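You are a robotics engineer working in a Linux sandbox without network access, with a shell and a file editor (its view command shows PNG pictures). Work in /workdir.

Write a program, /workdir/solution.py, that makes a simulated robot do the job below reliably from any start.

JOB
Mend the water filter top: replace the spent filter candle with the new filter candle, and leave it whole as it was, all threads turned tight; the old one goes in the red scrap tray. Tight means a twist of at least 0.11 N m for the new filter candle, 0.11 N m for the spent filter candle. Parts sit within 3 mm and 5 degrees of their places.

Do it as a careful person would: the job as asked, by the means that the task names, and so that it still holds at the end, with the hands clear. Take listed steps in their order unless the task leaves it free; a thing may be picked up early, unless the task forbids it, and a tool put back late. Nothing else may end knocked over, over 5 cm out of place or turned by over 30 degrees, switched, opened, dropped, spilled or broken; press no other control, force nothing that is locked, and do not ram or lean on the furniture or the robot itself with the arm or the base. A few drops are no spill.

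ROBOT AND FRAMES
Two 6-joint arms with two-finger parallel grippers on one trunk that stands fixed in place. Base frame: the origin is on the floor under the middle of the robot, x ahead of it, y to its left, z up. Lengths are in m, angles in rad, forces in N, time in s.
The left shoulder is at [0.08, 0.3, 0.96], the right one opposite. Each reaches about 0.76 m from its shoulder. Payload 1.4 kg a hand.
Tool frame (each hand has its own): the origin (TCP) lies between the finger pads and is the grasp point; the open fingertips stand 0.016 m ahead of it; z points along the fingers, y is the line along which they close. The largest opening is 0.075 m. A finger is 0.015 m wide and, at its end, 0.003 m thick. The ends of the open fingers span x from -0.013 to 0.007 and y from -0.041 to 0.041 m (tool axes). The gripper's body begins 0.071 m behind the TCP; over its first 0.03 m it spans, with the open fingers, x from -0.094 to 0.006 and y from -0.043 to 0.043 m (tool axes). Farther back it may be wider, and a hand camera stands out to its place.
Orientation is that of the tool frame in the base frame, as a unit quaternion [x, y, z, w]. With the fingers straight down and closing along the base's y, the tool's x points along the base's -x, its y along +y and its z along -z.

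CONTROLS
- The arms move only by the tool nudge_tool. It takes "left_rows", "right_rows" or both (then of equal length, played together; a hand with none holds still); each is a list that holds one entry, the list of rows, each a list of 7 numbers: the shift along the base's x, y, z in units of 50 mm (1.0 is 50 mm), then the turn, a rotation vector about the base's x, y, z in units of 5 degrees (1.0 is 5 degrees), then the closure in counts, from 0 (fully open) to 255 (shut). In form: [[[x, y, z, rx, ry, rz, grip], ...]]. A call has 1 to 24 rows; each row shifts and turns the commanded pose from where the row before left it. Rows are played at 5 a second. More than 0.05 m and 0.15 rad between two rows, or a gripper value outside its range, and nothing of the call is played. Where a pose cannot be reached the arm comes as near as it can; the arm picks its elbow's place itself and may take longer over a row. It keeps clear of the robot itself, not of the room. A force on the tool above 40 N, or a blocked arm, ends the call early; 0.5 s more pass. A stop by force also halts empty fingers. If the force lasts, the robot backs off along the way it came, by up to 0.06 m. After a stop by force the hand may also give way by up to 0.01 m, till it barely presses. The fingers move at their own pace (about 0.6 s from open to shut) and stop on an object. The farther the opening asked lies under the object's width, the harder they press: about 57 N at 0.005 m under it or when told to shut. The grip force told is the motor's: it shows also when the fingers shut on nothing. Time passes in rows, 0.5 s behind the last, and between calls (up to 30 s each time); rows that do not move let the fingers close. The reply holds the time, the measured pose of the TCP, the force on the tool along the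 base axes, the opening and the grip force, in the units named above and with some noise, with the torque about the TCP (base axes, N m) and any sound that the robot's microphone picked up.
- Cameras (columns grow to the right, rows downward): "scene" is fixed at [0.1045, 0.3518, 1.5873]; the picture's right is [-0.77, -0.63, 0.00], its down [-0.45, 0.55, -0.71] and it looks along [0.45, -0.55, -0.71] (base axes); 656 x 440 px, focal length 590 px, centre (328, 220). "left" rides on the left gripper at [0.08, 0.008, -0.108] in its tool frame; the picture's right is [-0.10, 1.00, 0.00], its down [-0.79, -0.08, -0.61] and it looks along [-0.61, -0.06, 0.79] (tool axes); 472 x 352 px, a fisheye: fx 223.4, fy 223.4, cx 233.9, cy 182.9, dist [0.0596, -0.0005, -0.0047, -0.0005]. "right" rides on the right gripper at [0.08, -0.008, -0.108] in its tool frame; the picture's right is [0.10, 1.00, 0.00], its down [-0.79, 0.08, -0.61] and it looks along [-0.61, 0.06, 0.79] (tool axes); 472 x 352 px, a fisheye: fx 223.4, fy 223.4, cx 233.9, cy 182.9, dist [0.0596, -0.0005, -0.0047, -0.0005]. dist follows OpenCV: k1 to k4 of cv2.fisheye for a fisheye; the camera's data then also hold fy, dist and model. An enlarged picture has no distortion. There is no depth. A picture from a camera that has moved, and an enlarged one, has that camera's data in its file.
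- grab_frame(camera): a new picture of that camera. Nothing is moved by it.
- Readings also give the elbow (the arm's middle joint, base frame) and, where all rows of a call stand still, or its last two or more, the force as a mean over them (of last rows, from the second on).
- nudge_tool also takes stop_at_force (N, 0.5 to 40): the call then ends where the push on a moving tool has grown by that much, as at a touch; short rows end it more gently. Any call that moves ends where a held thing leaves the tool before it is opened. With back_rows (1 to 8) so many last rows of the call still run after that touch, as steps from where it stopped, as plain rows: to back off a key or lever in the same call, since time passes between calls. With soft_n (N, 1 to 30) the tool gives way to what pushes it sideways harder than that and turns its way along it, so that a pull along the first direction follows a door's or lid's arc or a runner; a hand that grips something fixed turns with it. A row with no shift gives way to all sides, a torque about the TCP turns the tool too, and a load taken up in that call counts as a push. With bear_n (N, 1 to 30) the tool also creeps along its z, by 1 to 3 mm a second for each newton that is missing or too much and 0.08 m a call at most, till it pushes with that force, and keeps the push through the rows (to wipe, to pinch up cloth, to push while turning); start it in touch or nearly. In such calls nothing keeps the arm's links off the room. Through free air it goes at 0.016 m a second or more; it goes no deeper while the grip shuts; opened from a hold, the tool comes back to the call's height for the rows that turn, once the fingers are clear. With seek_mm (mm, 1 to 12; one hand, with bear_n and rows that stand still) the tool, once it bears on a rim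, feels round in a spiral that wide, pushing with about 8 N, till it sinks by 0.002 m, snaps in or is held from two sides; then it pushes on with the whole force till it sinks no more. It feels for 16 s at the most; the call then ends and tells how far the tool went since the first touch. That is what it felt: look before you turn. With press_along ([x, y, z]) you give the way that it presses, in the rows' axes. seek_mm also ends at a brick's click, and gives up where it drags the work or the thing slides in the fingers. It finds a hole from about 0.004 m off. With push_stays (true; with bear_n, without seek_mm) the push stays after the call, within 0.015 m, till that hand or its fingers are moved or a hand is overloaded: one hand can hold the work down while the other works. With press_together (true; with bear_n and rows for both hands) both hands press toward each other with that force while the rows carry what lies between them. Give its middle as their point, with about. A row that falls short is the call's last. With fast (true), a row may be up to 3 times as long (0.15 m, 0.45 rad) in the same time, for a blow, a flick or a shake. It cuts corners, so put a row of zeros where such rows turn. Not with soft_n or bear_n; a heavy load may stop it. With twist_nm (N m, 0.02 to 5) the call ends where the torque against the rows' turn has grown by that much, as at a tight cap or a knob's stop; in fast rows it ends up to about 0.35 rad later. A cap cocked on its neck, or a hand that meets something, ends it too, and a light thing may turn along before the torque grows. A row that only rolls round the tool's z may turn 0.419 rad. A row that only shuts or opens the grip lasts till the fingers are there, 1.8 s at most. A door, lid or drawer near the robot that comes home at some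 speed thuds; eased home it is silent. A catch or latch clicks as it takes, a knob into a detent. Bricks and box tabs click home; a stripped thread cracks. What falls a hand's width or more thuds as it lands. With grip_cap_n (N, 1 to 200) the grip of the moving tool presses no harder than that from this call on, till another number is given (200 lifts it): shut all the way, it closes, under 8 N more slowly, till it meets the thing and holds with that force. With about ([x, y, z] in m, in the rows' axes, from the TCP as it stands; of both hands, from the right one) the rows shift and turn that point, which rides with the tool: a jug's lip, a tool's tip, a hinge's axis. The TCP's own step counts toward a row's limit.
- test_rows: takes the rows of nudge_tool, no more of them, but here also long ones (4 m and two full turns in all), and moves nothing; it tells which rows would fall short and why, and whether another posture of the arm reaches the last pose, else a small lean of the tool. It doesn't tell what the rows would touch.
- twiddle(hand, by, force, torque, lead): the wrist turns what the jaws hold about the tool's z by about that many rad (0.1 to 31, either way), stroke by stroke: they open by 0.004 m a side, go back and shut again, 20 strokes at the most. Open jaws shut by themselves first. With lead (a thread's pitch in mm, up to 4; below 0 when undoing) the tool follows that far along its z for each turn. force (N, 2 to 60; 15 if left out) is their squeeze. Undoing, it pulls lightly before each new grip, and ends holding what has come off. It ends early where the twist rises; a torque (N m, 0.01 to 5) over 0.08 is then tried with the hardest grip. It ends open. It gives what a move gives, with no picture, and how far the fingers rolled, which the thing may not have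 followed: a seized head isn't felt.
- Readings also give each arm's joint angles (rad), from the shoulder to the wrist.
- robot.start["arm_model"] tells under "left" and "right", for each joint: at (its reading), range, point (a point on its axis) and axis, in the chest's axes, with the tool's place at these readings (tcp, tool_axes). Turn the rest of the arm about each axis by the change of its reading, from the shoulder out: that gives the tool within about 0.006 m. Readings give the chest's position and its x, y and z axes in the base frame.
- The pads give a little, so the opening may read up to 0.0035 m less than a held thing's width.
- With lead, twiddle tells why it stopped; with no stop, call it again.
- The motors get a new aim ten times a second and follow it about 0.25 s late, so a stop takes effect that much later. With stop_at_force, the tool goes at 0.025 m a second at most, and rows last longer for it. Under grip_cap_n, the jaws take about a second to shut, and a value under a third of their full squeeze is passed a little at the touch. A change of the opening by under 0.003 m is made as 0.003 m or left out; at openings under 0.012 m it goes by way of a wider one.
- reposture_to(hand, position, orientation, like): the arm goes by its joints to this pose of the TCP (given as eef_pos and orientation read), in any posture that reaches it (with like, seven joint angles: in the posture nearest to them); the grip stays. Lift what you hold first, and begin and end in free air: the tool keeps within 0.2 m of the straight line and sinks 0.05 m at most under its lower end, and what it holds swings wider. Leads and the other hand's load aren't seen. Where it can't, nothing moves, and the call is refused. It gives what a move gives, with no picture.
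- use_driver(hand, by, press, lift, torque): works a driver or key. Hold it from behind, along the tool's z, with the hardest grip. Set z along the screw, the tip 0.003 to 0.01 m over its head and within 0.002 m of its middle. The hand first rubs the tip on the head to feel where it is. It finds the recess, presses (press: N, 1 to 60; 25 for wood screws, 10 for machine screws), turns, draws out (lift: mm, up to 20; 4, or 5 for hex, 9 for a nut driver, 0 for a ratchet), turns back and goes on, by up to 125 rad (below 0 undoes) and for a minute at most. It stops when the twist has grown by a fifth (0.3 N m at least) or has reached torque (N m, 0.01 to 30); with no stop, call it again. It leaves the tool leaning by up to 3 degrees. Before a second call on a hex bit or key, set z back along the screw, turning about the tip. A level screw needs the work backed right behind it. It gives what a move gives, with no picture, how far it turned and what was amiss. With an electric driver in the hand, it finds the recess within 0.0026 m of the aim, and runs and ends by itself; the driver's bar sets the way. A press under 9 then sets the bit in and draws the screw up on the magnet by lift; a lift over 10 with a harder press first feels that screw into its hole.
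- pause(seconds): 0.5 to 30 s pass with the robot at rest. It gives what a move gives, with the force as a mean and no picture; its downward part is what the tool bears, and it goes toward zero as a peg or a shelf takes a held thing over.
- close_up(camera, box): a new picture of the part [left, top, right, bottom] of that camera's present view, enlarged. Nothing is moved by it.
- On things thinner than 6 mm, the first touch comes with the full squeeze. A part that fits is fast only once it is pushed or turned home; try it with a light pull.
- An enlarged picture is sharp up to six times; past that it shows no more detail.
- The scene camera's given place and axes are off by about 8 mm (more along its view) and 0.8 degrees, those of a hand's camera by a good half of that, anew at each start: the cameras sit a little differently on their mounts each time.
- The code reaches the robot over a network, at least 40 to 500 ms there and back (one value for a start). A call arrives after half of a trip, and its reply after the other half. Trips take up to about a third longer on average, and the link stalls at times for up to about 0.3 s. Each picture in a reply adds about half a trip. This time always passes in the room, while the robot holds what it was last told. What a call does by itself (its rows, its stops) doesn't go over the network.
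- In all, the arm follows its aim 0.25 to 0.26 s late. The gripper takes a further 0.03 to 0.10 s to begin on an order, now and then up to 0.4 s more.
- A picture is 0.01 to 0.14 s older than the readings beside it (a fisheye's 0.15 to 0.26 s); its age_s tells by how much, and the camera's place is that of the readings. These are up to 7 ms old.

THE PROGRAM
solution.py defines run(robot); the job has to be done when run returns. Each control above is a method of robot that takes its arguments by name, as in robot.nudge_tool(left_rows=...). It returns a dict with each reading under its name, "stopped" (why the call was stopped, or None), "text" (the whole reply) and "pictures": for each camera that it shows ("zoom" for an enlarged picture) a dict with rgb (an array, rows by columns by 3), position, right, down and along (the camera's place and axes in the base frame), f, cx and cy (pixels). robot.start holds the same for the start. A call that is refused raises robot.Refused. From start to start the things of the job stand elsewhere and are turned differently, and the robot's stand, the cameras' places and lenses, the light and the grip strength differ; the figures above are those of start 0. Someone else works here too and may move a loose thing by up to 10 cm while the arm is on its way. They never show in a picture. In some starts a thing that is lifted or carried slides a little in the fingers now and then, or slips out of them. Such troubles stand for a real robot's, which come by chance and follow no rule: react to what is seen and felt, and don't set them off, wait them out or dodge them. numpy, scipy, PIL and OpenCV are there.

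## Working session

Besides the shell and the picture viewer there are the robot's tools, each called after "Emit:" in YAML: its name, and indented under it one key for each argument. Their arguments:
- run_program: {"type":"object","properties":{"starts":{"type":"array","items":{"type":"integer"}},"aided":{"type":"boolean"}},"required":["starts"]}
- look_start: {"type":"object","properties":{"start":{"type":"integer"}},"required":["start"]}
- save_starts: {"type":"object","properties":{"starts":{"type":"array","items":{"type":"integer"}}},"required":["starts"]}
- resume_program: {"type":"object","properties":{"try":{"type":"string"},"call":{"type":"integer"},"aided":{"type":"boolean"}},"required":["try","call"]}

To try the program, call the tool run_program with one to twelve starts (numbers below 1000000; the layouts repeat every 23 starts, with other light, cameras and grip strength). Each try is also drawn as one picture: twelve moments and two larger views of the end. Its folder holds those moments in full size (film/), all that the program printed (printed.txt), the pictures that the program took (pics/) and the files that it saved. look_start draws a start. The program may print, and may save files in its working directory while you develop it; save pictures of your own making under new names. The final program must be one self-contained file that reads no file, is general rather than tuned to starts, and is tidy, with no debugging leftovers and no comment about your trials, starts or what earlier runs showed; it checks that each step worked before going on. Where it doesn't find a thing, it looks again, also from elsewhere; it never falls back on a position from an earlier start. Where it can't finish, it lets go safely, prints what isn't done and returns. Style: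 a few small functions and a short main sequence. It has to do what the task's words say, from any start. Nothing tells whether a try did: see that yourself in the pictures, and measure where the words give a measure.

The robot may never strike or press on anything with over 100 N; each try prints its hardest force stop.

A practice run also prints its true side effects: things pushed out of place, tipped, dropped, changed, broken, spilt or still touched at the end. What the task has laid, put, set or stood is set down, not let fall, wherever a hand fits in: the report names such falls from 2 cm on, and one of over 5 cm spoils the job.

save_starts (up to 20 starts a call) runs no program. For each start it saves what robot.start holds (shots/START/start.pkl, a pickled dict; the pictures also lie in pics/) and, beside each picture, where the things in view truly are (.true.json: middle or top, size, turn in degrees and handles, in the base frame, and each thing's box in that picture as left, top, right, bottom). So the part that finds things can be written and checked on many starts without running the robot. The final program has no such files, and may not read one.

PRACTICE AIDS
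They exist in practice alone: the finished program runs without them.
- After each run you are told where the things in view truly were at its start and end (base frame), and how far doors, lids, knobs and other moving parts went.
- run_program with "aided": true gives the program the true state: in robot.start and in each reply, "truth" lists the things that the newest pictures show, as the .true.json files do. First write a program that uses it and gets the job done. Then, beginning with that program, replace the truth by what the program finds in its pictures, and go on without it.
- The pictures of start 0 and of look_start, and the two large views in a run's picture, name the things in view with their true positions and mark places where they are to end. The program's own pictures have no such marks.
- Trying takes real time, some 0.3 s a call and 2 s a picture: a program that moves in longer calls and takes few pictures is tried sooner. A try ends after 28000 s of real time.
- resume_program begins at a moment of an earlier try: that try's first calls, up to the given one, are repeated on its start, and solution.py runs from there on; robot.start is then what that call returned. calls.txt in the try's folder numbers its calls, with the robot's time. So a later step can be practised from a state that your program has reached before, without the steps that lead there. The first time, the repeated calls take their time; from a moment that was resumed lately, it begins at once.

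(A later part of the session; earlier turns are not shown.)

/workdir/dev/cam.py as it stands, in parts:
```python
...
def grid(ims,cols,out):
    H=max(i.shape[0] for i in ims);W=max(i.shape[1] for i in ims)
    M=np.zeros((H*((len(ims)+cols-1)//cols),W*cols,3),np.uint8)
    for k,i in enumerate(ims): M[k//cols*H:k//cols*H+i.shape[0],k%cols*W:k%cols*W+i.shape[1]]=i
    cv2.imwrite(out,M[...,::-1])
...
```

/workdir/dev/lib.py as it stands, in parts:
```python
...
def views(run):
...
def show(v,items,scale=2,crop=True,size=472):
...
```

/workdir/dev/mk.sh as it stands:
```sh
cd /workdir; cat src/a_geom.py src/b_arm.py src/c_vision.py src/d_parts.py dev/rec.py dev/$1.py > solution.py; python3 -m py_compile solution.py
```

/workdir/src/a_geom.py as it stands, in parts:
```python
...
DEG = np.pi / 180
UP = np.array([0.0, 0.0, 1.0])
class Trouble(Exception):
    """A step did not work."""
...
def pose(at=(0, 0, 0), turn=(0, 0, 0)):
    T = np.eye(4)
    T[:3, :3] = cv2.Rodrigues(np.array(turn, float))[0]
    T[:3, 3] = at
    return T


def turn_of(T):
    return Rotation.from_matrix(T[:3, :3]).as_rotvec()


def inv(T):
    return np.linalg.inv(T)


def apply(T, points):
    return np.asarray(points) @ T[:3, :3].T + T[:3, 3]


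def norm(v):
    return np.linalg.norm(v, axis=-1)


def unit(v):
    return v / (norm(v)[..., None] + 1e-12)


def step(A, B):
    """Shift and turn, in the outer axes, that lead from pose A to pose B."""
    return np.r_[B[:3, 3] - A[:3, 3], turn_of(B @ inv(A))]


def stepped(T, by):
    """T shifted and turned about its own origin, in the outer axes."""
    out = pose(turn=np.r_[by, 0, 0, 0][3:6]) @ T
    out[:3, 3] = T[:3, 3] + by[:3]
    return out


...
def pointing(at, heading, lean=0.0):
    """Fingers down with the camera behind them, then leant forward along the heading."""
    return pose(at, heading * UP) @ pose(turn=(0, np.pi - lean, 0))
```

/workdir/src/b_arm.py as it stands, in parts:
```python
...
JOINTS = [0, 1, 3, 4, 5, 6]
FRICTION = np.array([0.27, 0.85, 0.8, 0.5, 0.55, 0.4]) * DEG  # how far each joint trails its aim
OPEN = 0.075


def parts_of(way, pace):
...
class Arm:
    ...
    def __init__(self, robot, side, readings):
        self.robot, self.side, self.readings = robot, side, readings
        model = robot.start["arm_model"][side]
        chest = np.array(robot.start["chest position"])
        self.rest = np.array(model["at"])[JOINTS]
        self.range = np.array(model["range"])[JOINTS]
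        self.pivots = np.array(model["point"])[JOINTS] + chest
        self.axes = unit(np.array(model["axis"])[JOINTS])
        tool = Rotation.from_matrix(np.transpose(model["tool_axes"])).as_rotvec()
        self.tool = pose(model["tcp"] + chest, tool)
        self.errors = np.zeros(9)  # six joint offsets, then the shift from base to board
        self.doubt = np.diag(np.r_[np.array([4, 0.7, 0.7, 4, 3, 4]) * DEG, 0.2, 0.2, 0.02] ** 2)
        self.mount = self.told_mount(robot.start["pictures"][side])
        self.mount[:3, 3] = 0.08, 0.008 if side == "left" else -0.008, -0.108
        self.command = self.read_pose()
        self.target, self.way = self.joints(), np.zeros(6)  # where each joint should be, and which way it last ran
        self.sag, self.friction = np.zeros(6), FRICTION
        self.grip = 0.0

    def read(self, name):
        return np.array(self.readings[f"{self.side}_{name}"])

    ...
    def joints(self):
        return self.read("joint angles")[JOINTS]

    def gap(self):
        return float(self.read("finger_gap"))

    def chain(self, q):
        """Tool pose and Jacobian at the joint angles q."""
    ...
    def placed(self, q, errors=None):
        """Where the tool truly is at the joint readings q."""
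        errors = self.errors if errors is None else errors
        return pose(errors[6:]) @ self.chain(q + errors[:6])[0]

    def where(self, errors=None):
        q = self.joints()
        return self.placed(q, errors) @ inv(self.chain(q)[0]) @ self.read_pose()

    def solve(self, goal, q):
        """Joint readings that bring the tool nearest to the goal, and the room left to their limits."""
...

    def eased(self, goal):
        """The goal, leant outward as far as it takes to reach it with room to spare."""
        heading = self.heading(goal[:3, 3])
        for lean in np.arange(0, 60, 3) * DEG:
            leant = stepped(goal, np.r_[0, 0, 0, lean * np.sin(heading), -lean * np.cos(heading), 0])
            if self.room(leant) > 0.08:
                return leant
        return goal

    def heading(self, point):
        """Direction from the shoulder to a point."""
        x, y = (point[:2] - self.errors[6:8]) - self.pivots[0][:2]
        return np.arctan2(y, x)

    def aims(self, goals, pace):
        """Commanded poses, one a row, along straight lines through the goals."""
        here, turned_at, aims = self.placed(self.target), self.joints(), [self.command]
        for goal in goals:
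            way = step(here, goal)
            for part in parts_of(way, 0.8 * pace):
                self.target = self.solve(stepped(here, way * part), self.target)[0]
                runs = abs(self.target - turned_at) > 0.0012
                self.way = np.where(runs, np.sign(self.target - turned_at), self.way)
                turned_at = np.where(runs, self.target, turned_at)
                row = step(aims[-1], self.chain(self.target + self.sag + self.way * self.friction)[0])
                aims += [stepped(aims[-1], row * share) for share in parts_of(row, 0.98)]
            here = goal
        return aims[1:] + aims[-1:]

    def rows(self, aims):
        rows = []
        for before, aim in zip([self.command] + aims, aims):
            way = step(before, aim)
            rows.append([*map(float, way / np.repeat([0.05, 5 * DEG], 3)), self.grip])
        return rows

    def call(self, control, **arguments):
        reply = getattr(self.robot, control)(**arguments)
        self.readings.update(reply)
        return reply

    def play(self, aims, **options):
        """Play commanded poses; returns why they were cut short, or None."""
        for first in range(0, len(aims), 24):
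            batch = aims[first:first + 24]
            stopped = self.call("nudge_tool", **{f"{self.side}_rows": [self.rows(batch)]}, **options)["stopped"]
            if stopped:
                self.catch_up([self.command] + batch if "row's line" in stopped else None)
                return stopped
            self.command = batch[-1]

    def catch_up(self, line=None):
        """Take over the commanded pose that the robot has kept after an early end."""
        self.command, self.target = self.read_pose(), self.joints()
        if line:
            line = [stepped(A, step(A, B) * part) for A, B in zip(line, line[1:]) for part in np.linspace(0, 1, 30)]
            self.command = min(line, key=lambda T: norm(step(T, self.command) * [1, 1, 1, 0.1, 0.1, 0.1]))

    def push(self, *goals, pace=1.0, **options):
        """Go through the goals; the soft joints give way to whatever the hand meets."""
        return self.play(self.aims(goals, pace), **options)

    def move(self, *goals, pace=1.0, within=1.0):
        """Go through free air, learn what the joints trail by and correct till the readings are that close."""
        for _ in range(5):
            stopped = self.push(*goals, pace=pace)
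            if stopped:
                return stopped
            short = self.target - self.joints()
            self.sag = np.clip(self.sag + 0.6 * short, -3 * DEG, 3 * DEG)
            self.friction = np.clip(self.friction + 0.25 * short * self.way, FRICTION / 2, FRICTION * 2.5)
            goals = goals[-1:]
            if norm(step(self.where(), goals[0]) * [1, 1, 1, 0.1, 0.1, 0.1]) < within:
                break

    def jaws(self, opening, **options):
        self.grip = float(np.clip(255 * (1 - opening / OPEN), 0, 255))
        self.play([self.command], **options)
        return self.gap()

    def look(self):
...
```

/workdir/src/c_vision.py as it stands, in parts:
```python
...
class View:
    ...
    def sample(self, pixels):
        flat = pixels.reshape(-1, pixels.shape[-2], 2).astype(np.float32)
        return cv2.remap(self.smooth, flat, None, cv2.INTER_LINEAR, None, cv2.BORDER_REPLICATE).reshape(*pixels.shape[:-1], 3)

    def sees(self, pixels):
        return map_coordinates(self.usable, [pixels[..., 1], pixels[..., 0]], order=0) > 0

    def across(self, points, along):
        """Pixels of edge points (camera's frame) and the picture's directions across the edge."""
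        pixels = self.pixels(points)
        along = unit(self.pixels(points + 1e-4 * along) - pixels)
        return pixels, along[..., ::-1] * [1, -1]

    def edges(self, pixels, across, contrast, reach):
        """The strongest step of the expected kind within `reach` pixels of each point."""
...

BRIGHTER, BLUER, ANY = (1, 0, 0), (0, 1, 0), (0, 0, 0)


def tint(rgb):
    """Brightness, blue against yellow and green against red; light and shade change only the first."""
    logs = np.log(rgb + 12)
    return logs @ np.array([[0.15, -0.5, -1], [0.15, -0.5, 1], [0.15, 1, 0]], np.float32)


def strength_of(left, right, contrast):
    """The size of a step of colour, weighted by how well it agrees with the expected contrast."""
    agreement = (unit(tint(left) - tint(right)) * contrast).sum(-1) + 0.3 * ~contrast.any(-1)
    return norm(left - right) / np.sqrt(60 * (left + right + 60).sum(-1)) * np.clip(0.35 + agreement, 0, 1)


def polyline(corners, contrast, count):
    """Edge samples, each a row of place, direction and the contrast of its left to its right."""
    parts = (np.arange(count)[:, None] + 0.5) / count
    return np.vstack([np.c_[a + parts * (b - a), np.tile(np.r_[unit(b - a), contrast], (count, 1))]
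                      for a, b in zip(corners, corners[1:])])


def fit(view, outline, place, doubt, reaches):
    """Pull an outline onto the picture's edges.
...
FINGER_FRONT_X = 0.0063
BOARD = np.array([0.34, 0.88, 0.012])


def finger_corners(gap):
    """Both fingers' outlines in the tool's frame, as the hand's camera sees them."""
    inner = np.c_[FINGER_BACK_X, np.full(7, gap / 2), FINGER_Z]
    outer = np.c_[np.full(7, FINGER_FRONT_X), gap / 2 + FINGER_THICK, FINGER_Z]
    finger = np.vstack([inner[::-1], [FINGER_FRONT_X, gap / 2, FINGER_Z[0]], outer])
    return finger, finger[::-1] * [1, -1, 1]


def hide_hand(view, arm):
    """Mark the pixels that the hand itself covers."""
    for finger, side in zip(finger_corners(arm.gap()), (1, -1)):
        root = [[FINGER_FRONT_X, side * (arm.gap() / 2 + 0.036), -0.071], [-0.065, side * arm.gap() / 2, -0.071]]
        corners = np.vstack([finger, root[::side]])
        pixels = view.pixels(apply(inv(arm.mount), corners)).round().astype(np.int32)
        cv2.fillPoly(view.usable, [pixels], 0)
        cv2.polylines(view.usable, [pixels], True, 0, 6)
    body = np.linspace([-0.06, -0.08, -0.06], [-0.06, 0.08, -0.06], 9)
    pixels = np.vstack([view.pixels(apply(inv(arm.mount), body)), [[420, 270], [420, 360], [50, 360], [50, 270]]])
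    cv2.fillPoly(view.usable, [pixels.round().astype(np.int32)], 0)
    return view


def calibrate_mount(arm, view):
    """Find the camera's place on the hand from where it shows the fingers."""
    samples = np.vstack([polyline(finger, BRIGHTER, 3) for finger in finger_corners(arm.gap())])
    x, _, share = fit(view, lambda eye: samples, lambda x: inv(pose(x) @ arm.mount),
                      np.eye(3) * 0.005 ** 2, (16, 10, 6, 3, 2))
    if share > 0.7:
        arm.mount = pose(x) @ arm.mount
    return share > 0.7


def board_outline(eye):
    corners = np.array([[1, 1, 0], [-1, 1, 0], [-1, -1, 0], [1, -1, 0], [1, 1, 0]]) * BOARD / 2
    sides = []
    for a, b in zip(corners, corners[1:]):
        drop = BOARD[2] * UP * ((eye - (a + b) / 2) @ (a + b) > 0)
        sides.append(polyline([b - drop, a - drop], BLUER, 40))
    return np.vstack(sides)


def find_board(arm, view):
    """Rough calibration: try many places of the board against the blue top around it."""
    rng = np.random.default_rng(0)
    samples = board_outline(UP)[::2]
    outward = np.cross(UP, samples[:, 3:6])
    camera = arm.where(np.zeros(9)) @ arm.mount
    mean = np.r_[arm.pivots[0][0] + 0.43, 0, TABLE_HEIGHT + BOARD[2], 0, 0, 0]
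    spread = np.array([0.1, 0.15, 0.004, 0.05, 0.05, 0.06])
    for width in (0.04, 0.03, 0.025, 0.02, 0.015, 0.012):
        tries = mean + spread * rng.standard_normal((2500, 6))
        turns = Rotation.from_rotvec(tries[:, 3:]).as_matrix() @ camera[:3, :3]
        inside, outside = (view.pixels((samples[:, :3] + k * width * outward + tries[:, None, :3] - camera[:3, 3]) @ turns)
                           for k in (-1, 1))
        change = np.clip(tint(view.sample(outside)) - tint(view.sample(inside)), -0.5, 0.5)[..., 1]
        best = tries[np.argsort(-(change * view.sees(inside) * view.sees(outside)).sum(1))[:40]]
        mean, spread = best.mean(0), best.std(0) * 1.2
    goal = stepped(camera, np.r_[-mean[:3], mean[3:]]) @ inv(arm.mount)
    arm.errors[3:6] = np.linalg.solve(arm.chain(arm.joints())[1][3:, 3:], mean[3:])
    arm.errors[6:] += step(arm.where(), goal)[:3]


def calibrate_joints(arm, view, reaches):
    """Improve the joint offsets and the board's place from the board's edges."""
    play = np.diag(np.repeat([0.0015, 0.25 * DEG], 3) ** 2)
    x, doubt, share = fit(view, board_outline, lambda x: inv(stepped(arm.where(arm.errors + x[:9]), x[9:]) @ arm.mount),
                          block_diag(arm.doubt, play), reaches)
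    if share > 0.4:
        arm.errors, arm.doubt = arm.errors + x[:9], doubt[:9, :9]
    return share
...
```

```bash
cd /workdir && cp -r src src_old && python3 - <<'E'
import re
s=open('src/b_arm.py').read()
s=s.replace('''FRICTION = np.array([0.27, 0.85, 0.8, 0.5, 0.55, 0.4]) * DEG  # how far each joint trails its aim
OPEN = 0.075
''','''FRICTION = np.array([0.27, 0.85, 0.8, 0.5, 0.55, 0.4]) * DEG  # how far each joint trails its aim
STIFFNESS = np.array([80, 80, 80, 10, 10, 10])  # N m a radian
OPEN = 0.075
''')
s=s.replace('''        self.errors = np.zeros(9)  # six joint offsets, then the shift from base to board
''','''        self.errors = np.r_[np.zeros(6), -IN_FRONT]  # six joint offsets, then the shift from base to board
''')
s=s.replace('''OPEN = 0.075
''','''OPEN = 0.075
IN_FRONT = np.array([0.5, 0, 0.747])  # where the search for the work board begins
''',1)
s=s.replace('''        self.grip = 0.0

''','''        self.grip = 0.0
        self.load, self.hold = None, None  # the part in the hand, and the tool's pose in that part's frame

''',1)
a=s.index('    def eased('); b=s.index('    def heading(')
s=s[:a]+'''    def swing(self, goal):
        """Poses on the way to a goal by the joints, for large turns."""
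        return [self.placed(q) for q in np.linspace(self.target, self.solve(goal, self.rest)[0], 6)[1:]]

'''+s[b:]
s=s.replace('''    def aims(self, goals, pace):
        """Commanded poses, one a row, along straight lines through the goals."""''','''    def aims(self, goals, pace, press):
        """Commanded poses, one a row, along straight lines through the goals, pressing down with that force."""''')
s=s.replace('''                row = step(aims[-1], self.chain(self.target + self.sag + self.way * self.friction)[0])
''','''                lead = self.sag + self.way * self.friction - press * self.chain(self.target)[1][2] / STIFFNESS
                row = step(aims[-1], self.chain(self.target + lead)[0])
''')
a=s.index('    def play('); b=s.index('    def catch_up(')
s=s[:a]+'''    def play(self, aims, **options):
        for first in range(0, len(aims), 24):
            batch = aims[first:first + 24]
            stopped = self.call("nudge_tool", **{f"{self.side}_rows": [self.rows(batch)]}, **options)["stopped"]
            if stopped:
                self.catch_up([self.command] + batch if "row's line" in stopped else None)
                raise Trouble(stopped)
            self.command = batch[-1]

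'''+s[b:]
s=s.replace('''    def push(self, *goals, pace=1.0, **options):
        """Go through the goals; the soft joints give way to whatever the hand meets."""
        return self.play(self.aims(goals, pace), **options)
''','''    def push(self, *goals, pace=1.2, press=0):
        """Go through the goals; the soft joints give way to whatever the hand meets."""
        self.play(self.aims(goals, pace, press))
''')
s=s.replace('''    def move(self, *goals, pace=1.0, within=1.0):''','''    def move(self, *goals, pace=1.2, within=1.0):''')
s=s.replace('''            stopped = self.push(*goals, pace=pace)
            if stopped:
                return stopped
''','''            self.push(*goals, pace=pace)
''')
s=s.replace('''    def jaws(self, opening, **options):
        self.grip = float(np.clip(255 * (1 - opening / OPEN), 0, 255))
        self.play([self.command], **options)
        return self.gap()
''','''    def jaws(self, opening):
        self.grip = float(np.clip(255 * (1 - opening / OPEN), 0, 255))
        self.play([self.command], grip_cap_n=30)
''')
open('src/b_arm.py','w').write(s)

s=open('src/c_vision.py').read()
s=s.replace('''BOARD = np.array([0.34, 0.88, 0.012])
''','')
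a=s.index('def board_outline(eye):')
s=s[:a]+'''def find_board(arm, view):
    """Rough calibration: try many places of the board against the blue top around it."""
    rng = np.random.default_rng(0)
    samples = BOARD.outline(UP)[::2]
    outward = np.cross(samples[:, 3:6], UP)
    mean, spread = np.zeros(6), np.r_[np.minimum(np.sqrt(np.diag(arm.doubt)[6:]), [0.1, 0.15, 0.004]), 0.05, 0.05, 0.06]
    for width in (0.04, 0.03, 0.025, 0.02, 0.015, 0.012):
        tries = mean + spread * rng.standard_normal((2500, 6))
        turns = Rotation.from_rotvec(tries[:, 3:]).as_matrix() @ view.camera[:3, :3]
        inside, outside = (view.pixels((samples[:, :3] + k * width * outward - tries[:, None, :3] - view.camera[:3, 3]) @ turns)
                           for k in (-1, 1))
        change = np.clip(tint(view.sample(outside)) - tint(view.sample(inside)), -0.5, 0.5)[..., 1]
        best = tries[np.argsort(-(change * view.sees(inside) * view.sees(outside)).sum(1))[:40]]
        mean, spread = best.mean(0), best.std(0) * 1.2
    goal = stepped(view.camera, mean) @ inv(arm.mount)
    arm.errors[3:6] += np.linalg.solve(arm.chain(arm.joints())[1][3:, 3:], mean[3:])
    arm.errors[6:] += step(arm.where(), goal)[:3]


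def calibrate_joints(arm, view):
    """Improve the joint offsets and the board's place from the board's edges."""
    play = np.diag(np.repeat([0.002, 0.35 * DEG], 3) ** 2)
    x, doubt, share = fit(view, BOARD.outline, lambda x: inv(stepped(arm.where(arm.errors + x[:9]), x[9:]) @ arm.mount),
                          block_diag(arm.doubt, play), (14, 8, 4, 2, 2))
    if share > 0.5:
        arm.errors, arm.doubt = arm.errors + x[:9], doubt[:9, :9]
    return share > 0.5
'''
s=s.replace('''BRIGHTER, BLUER, ANY = (1, 0, 0), (0, 1, 0), (0, 0, 0)


''','')
s=s.replace('polyline(finger, BRIGHTER, 3)','polyline(finger, (1, 0, 0), 3)')
s=s.replace('''    def across(self, points, along):''','''    def cover(self, corners):
        """Leave out the pixels within a polygon."""
        corners = [corners.round().astype(np.int32)]
        cv2.fillPoly(self.usable, corners, 0)
        cv2.polylines(self.usable, corners, True, 0, 6)

    def across(self, points, along):''')
a=s.index('def hide_hand('); b=s.index('def calibrate_mount(')
s=s[:a]+'''def hide_hand(view, arm):
    """Leave out the pixels that the hand itself covers."""
    for finger, side in zip(finger_corners(arm.gap()), (1, -1)):
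        root = [[FINGER_FRONT_X, side * (arm.gap() / 2 + 0.036), -0.071], [-0.065, side * arm.gap() / 2, -0.071]]
        view.cover(view.pixels(apply(inv(arm.mount), np.vstack([finger, root[::side]]))))
    body = np.linspace([-0.06, -0.08, -0.06], [-0.06, 0.08, -0.06], 9)
    view.cover(np.vstack([view.pixels(apply(inv(arm.mount), body)), [[420, 270], [420, 360], [50, 360], [50, 270]]]))
    return view


'''+s[b:]
open('src/c_vision.py','w').write(s)
E
cat > src/d_parts.py <<'E'


# ---------------------------------------------------------------- the things

BLACK, WHITE, STEEL, CREAM = (-1, 0, 0), (0.9, 0.4, 0), (0, 0, 0), (0.9, 0, 0.4)
GREEN, BLUE, BROWN, RED, WOOD = (-0.3, 0, 0.9), (0, 1, 0), (0, -0.7, -0.7), (-0.3, 0, -0.95), (0, -1, 0)
PAD = pose((0.002, 0, -0.008))  # the tool's pose from the middle of the pads


def cross2(u, v):
    return u[..., 0] * v[..., 1] - u[..., 1] * v[..., 0]


def grip_at(height, lean):
    """The tool's pose in a part's frame, with the pads at that height (mm) and the fingers leant (degrees)."""
    return pointing(height / 1000 * UP, 0, lean * DEG) @ PAD


class Box:
    """A rectangular thing with its origin below the middle of its top, which lies at `height`."""

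    def __init__(self, name, size, height, colour):
        self.name, self.size, self.height, self.colour = name, np.array(size), height, colour
        self.radius = norm(self.size[:2]) / 2

    def outline(self, eye):
        corners = np.array([[1, 1, 0], [-1, 1, 0], [-1, -1, 0], [1, -1, 0], [1, 1, 0]]) * self.size / 2
        sides = []
        for a, b in zip(corners, corners[1:]):
            level = (self.height - self.size[2] * ((eye - (a + b) / 2) @ (a + b) > 0)) * UP
            sides.append(polyline([a + level, b + level], self.colour, 40))
        return np.vstack(sides)


class Part:
    """A round part. Its profile runs from the middle of its foot, the origin, to the middle of its
    top: radius and height in mm, and the colour of the face that begins there. `seat` is its height
    in the chamber, `entry` the height over that at which it is lined up, `width` its width at the grip."""

    def __init__(self, name, profile, grip=None, width=0, seat=0, entry=0):
        self.name, self.grip = name, grip
        self.width, self.seat, self.entry = width / 1000, seat / 1000, entry / 1000
        self.corners = np.array([corner[:2] for corner in profile]) / 1000
        self.colours = np.array([corner[2] for corner in profile[:-1]], float)
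        self.radius, self.height = self.corners.max(0)

    def hides(self, points, eye):
        """Which of the points lie behind the part."""
        ray = points[:, None] + np.geomspace(0.002, 0.2, 14)[:, None] * unit(eye - points)[:, None]
        ray = np.dstack([norm(ray[..., :2]), ray[..., 2]])[:, :, None]
        a, b, c, d = ray[:, :-1], ray[:, 1:], self.corners[:-1], self.corners[1:]
        return ((cross2(b - a, c - a) * cross2(b - a, d - a) < 0)
                & (cross2(d - c, a - c) * cross2(d - c, b - c) < 0)).any((1, 2))

    def outline(self, eye):
        """Samples of the edges that show from the eye: rims, creases and flanks."""
        away, toward = norm(eye[:2]) + 1e-9, np.arctan2(eye[1], eye[0])
        slopes = unit(np.diff(self.corners, axis=0))
        level = cross2([0, eye[2]] - self.corners[:-1], slopes)
        samples = []
        for k, (corner, slope, colour) in enumerate(zip(self.corners, slopes, self.colours)):
            if slope[1] * away > abs(level[k]):
                spread = np.arccos(-level[k] / (slope[1] * away))
                ends = self.corners[k:k + 2]
                for side in (1, -1):
                    flank = [circle(*end, toward + side * spread) for end in ends[::side]]
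                    samples.append(polyline(flank, colour, int(norm(ends[1] - ends[0]) / 0.003) + 1))
            if k:
                angles = np.linspace(-np.pi, np.pi, int(20 + 700 * corner[0]), endpoint=False)
                before, after = (slopes[j, 1] * away * np.cos(angles) + level[j] > 0 for j in (k - 1, k))
                contrast = np.outer(after, colour) - np.outer(before, self.colours[k - 1])
                rim = (before != after) & (cross2(slopes[k - 1], slope) > 0)
                crease = before & after & (contrast.any(1) | (slopes[k - 1] @ slope < 0.3))
                ring = np.c_[circle(*corner, toward + angles), circle(1, 0, toward + angles + np.pi / 2), unit(contrast)]
                samples.append(ring[rim | crease])
        samples = np.vstack(samples)
        return samples[~self.hides(samples[:, :3], eye)]


def circle(radius, height, angle):
    return np.stack(np.broadcast_arrays(radius * np.cos(angle), radius * np.sin(angle), height), -1)


def candle_of(name, colour):
    return Part(name, [(0, 0, BLACK), (6, 0, BLACK), (6, 9, BLACK), (28.5, 9, BLACK), (28.5, 17, BLACK),
                       (26.5, 17, colour), (26.5, 56.5, colour), (22.5, 63.5, colour), (12, 67.3, colour), (0, 69)],
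                grip_at(53, 15), width=52.2, seat=13.5, entry=15)


BOARD = Box("work board", (0.34, 0.88, 0.012), 0, WOOD)
TRAY = Box("scrap tray", (0.15, 0.1, 0.025), 0.03, RED)
CHAMBER = Part("chamber", [(0, 0, STEEL), (85, 0, STEEL), (85, 122, STEEL), (83, 122, STEEL), (83, 10, STEEL),
                           (29.5, 10, BLACK), (29.5, 22.5, BLACK), (9, 22.5, (-1.5, 0, 0)), (0, 15)])
LID = Part("lid", [(0, 0, STEEL), (93, 0, STEEL), (93, 9.5, STEEL), (45, 28, STEEL), (10, 30, BLACK),
                   (13, 38, BLACK), (13, 48, BLACK), (11, 50, BLACK), (0, 50)],
           grip_at(43.5, 20), width=25.3, seat=117, entry=14)
DISH = Part("strainer dish", [(0, 0, CREAM), (75, 0, CREAM), (80, 17, CREAM), (87.5, 17, CREAM), (87.5, 20, CREAM),
                              (77, 20, CREAM), (71, 2, CREAM), (26, 2, CREAM), (26, 20, CREAM), (22, 22, GREEN),
                              (22, 33, GREEN), (21, 35, GREEN), (16.5, 35, (-0.3, 0, 0)), (0, 35)],
            grip_at(15, 20), width=52.8, seat=105, entry=10)
CAGE = Part("candle cage", [(0, 0, BLUE), (33.2, 0, BLUE), (33.2, 77.5, BLUE), (10.5, 77.5, BLUE), (10.5, 93, BLUE), (0, 93)],
            grip_at(90, 20), width=20.8, seat=10, entry=28)
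SPENT, FRESH = candle_of("spent candle", BROWN), candle_of("new candle", WHITE)


def refine(view, thing, guess, doubt=(5, 5, 3, 2, 2, 0.1), reaches=(12, 8, 5, 3, 2)):
    """A thing's pose near a guess that is good to `doubt` (mm and degrees), and the share of its outline seen."""
    seen = inv(view.camera) @ guess
    x, _, share = fit(view, thing.outline, lambda x: seen @ pose(x[:3], x[3:]),
                      np.diag((doubt * np.repeat([0.001, DEG], 3)) ** 2), reaches)
    return guess @ pose(x[:3], x[3:]), share


def square(half, pitch):
    """Level shifts on a grid."""
    line = np.arange(-half, half + 1) * pitch
    return np.array([(x, y, 0) for x in line for y in line])


def search(view, thing, guesses, doubt):
    """Slide each guess over a small level square and refine those that meet the picture's edges best."""
    shifts, ranked = square(4, 0.005), []
    for guess in guesses:
        seen = inv(view.camera) @ guess
        samples = thing.outline(inv(seen)[:3, 3])
        samples = samples[::len(samples) // 60 + 1]
        points = apply(seen, samples[:, :3]) + (shifts @ view.camera[:3, :3])[:, None]
        pixels, across = view.across(points, samples[:, 3:6] @ seen[:3, :3].T)
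        strength = strength_of(view.sample(pixels + 2.5 * across), view.sample(pixels - 2.5 * across), samples[:, 6:])
        scores = (np.minimum(strength, 0.3) * view.sees(pixels)).mean(1)
        ranked.append((scores.max(), stepped(guess, shifts[scores.argmax()])))
    ranked.sort(key=lambda entry: -entry[0])
    return max((refine(view, thing, guess, doubt, (6, 4, 3, 2)) for _, guess in ranked[:5]), key=lambda found: found[1])
E
cat > dev/s1.py <<'E'
exec(open('/workdir/dev/lib.py').read())
V=views('runs/007_start0')
def lying(p,h): return pose(np.array(p)+.027*UP,h*UP)@pose(turn=(0,94*DEG,0))@pose(-.0345*UP)
ims=[]
def T(i,part,base,spins,doubt,half=3):
    t=time.time(); G=[stepped(b,s) for s in square(half,.045) for b in [base(h) for h in spins]]
    P,s=search(V[i],part,G,np.array(doubt)); print(i,part.name,'%.2f'%s,(apply(P,[0,0,.0345*(part in(FRESH,))])*1000).round(1),(turn_of(P)/DEG).round(1),'%.1fs'%(time.time()-t)); ims.append(show(V[i],[(part,P)],size=300))
D=(5,5,3,2,2,.1)
for i in (8,10,12,15,2): T(i,LID,lambda h:pose((0.03,-.15,.117)),[0],D)
for i in (44,77): T(i,LID,lambda h:pose((-.1,-.5,-.012)),[0],D)
for i in (48,81): T(i,DISH,lambda h:pose((0.03,-.15,.105)),[0],D)
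for i in (77,106): T(i,DISH,lambda h:pose((-.05,-.35,0)),[0],D)
for i in (81,48,110): T(i,CAGE,lambda h:pose((0.03,-.15,.01)),[0],D)
for i in (106,): T(i,CAGE,lambda h:pose((-.1,-.15,0)),[0],D)
for i in (110,81,106,77): T(i,CHAMBER,lambda h:pose((0.03,-.15,0)),[0],D)
for i in (110,81): T(i,SPENT,lambda h:pose((0.03,-.15,.0135)),[0],D)
for i in (2,8,15,106): T(i,TRAY,lambda h:pose((0,.05,0),h*UP),np.arange(0,180,12)*DEG,(5,5,3,1,1,8))
for i in (2,4,6,8): T(i,FRESH,lambda h:lying((0,.28,0),h),np.arange(0,360,20)*DEG,(3,5,5,10,1.5,.1))
grid(ims,6,'tmp/a.png')
E
python3 dev/s1.py
```

```text
8 lid 0.57 [ 146.7 -129.4  120.5] [-5.2  6.  -0. ] 0.4s
10 lid 0.85 [   0.3 -214.9  114.4] [-0.2 -0.4 -0. ] 0.4s
12 lid 0.85 [   4.  -189.6  107.2] [-1.1  0.  -0. ] 0.4s
15 lid 0.89 [   3.3 -195.6  117.5] [0.7 0.4 0. ] 0.4s
2 lid 0.86 [   7.6 -221.3  125.1] [-1.6 -0.8 -0. ] 0.6s
44 lid 0.97 [ -72.4 -565.8   -4.7] [-0.1 -0.1  0. ] 0.6s
77 lid 0.64 [ -77.7 -572.6  -14.9] [-0.2  0.5 -0. ] 0.6s
48 strainer dish 0.73 [  -3.2 -190.7  107. ] [ 0.7  0.9 -0. ] 0.8s
81 strainer dish 0.27 [ 180.6 -161.2   99.5] [-1.  -1.7  0. ] 0.9s
77 strainer dish 0.74 [ -92.7 -370.1    4.4] [ 0.6  0.4 -0. ] 0.6s
106 strainer dish 0.68 [ -99.7 -367.6   -2.7] [0.4 0.9 0. ] 0.6s
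81 candle cage 0.80 [   2.9 -191.3   16.3] [ 0.8 -1.7 -0. ] 0.3s
48 candle cage 0.43 [  64.4 -177.    14.8] [ 3.7 -2.7 -0. ] 0.3s
110 candle cage 0.47 [ -33.3 -140.7    4.8] [ 3.8  3.  -0. ] 0.3s
106 candle cage 0.81 [-131.  -125.     3.6] [ 0.9  0.8 -0. ] 0.3s
110 chamber 0.60 [  -4.6 -198.8   -3.8] [ 0.7 -0.2  0. ] 0.5s
81 chamber 0.52 [   0.6 -190.     1.5] [1.2 0.9 0. ] 0.5s
106 chamber 0.64 [  -3.3 -200.    -1. ] [ 0.8  1.3 -0. ] 0.5s
77 chamber 0.29 [ -78.1 -305.    -0.5] [ 0.5  0.9 -0. ] 0.5s
110 spent candle 0.79 [  -6.5 -198.9   11. ] [ 0.4  4.9 -0. ] 0.4s
81 spent candle 0.43 [  12.1 -122.9   12.8] [0.4 1.3 0. ] 0.4s
2 scrap tray 0.94 [ -6.2 -30.9  -1. ] [ -2.6   1.4 155.9] 1.4s
8 scrap tray 0.96 [  2.2 -21.7 -15.7] [  2.2  -0.5 157. ] 1.2s
15 scrap tray 0.77 [-9.7 -0.7 -6.4] [  0.3  -2.9 156. ] 1.2s
106 scrap tray 0.88 [-15.  -10.   -3.2] [  1.3  -1.1 155.8] 1.2s
2 new candle 0.86 [-40.  243.   33.1] [-72.7  72.3  66.1] 3.3s
4 new candle 0.94 [-44.  265.5  28. ] [-71.9  71.3  67.1] 3.5s
6 new candle 0.91 [-47.5 259.3  28.1] [-70.2  71.8  67.9] 3.4s
8 new candle 0.72 [-34.4 245.4  26.4] [-71.5  67.8  71.1] 3.5s
```

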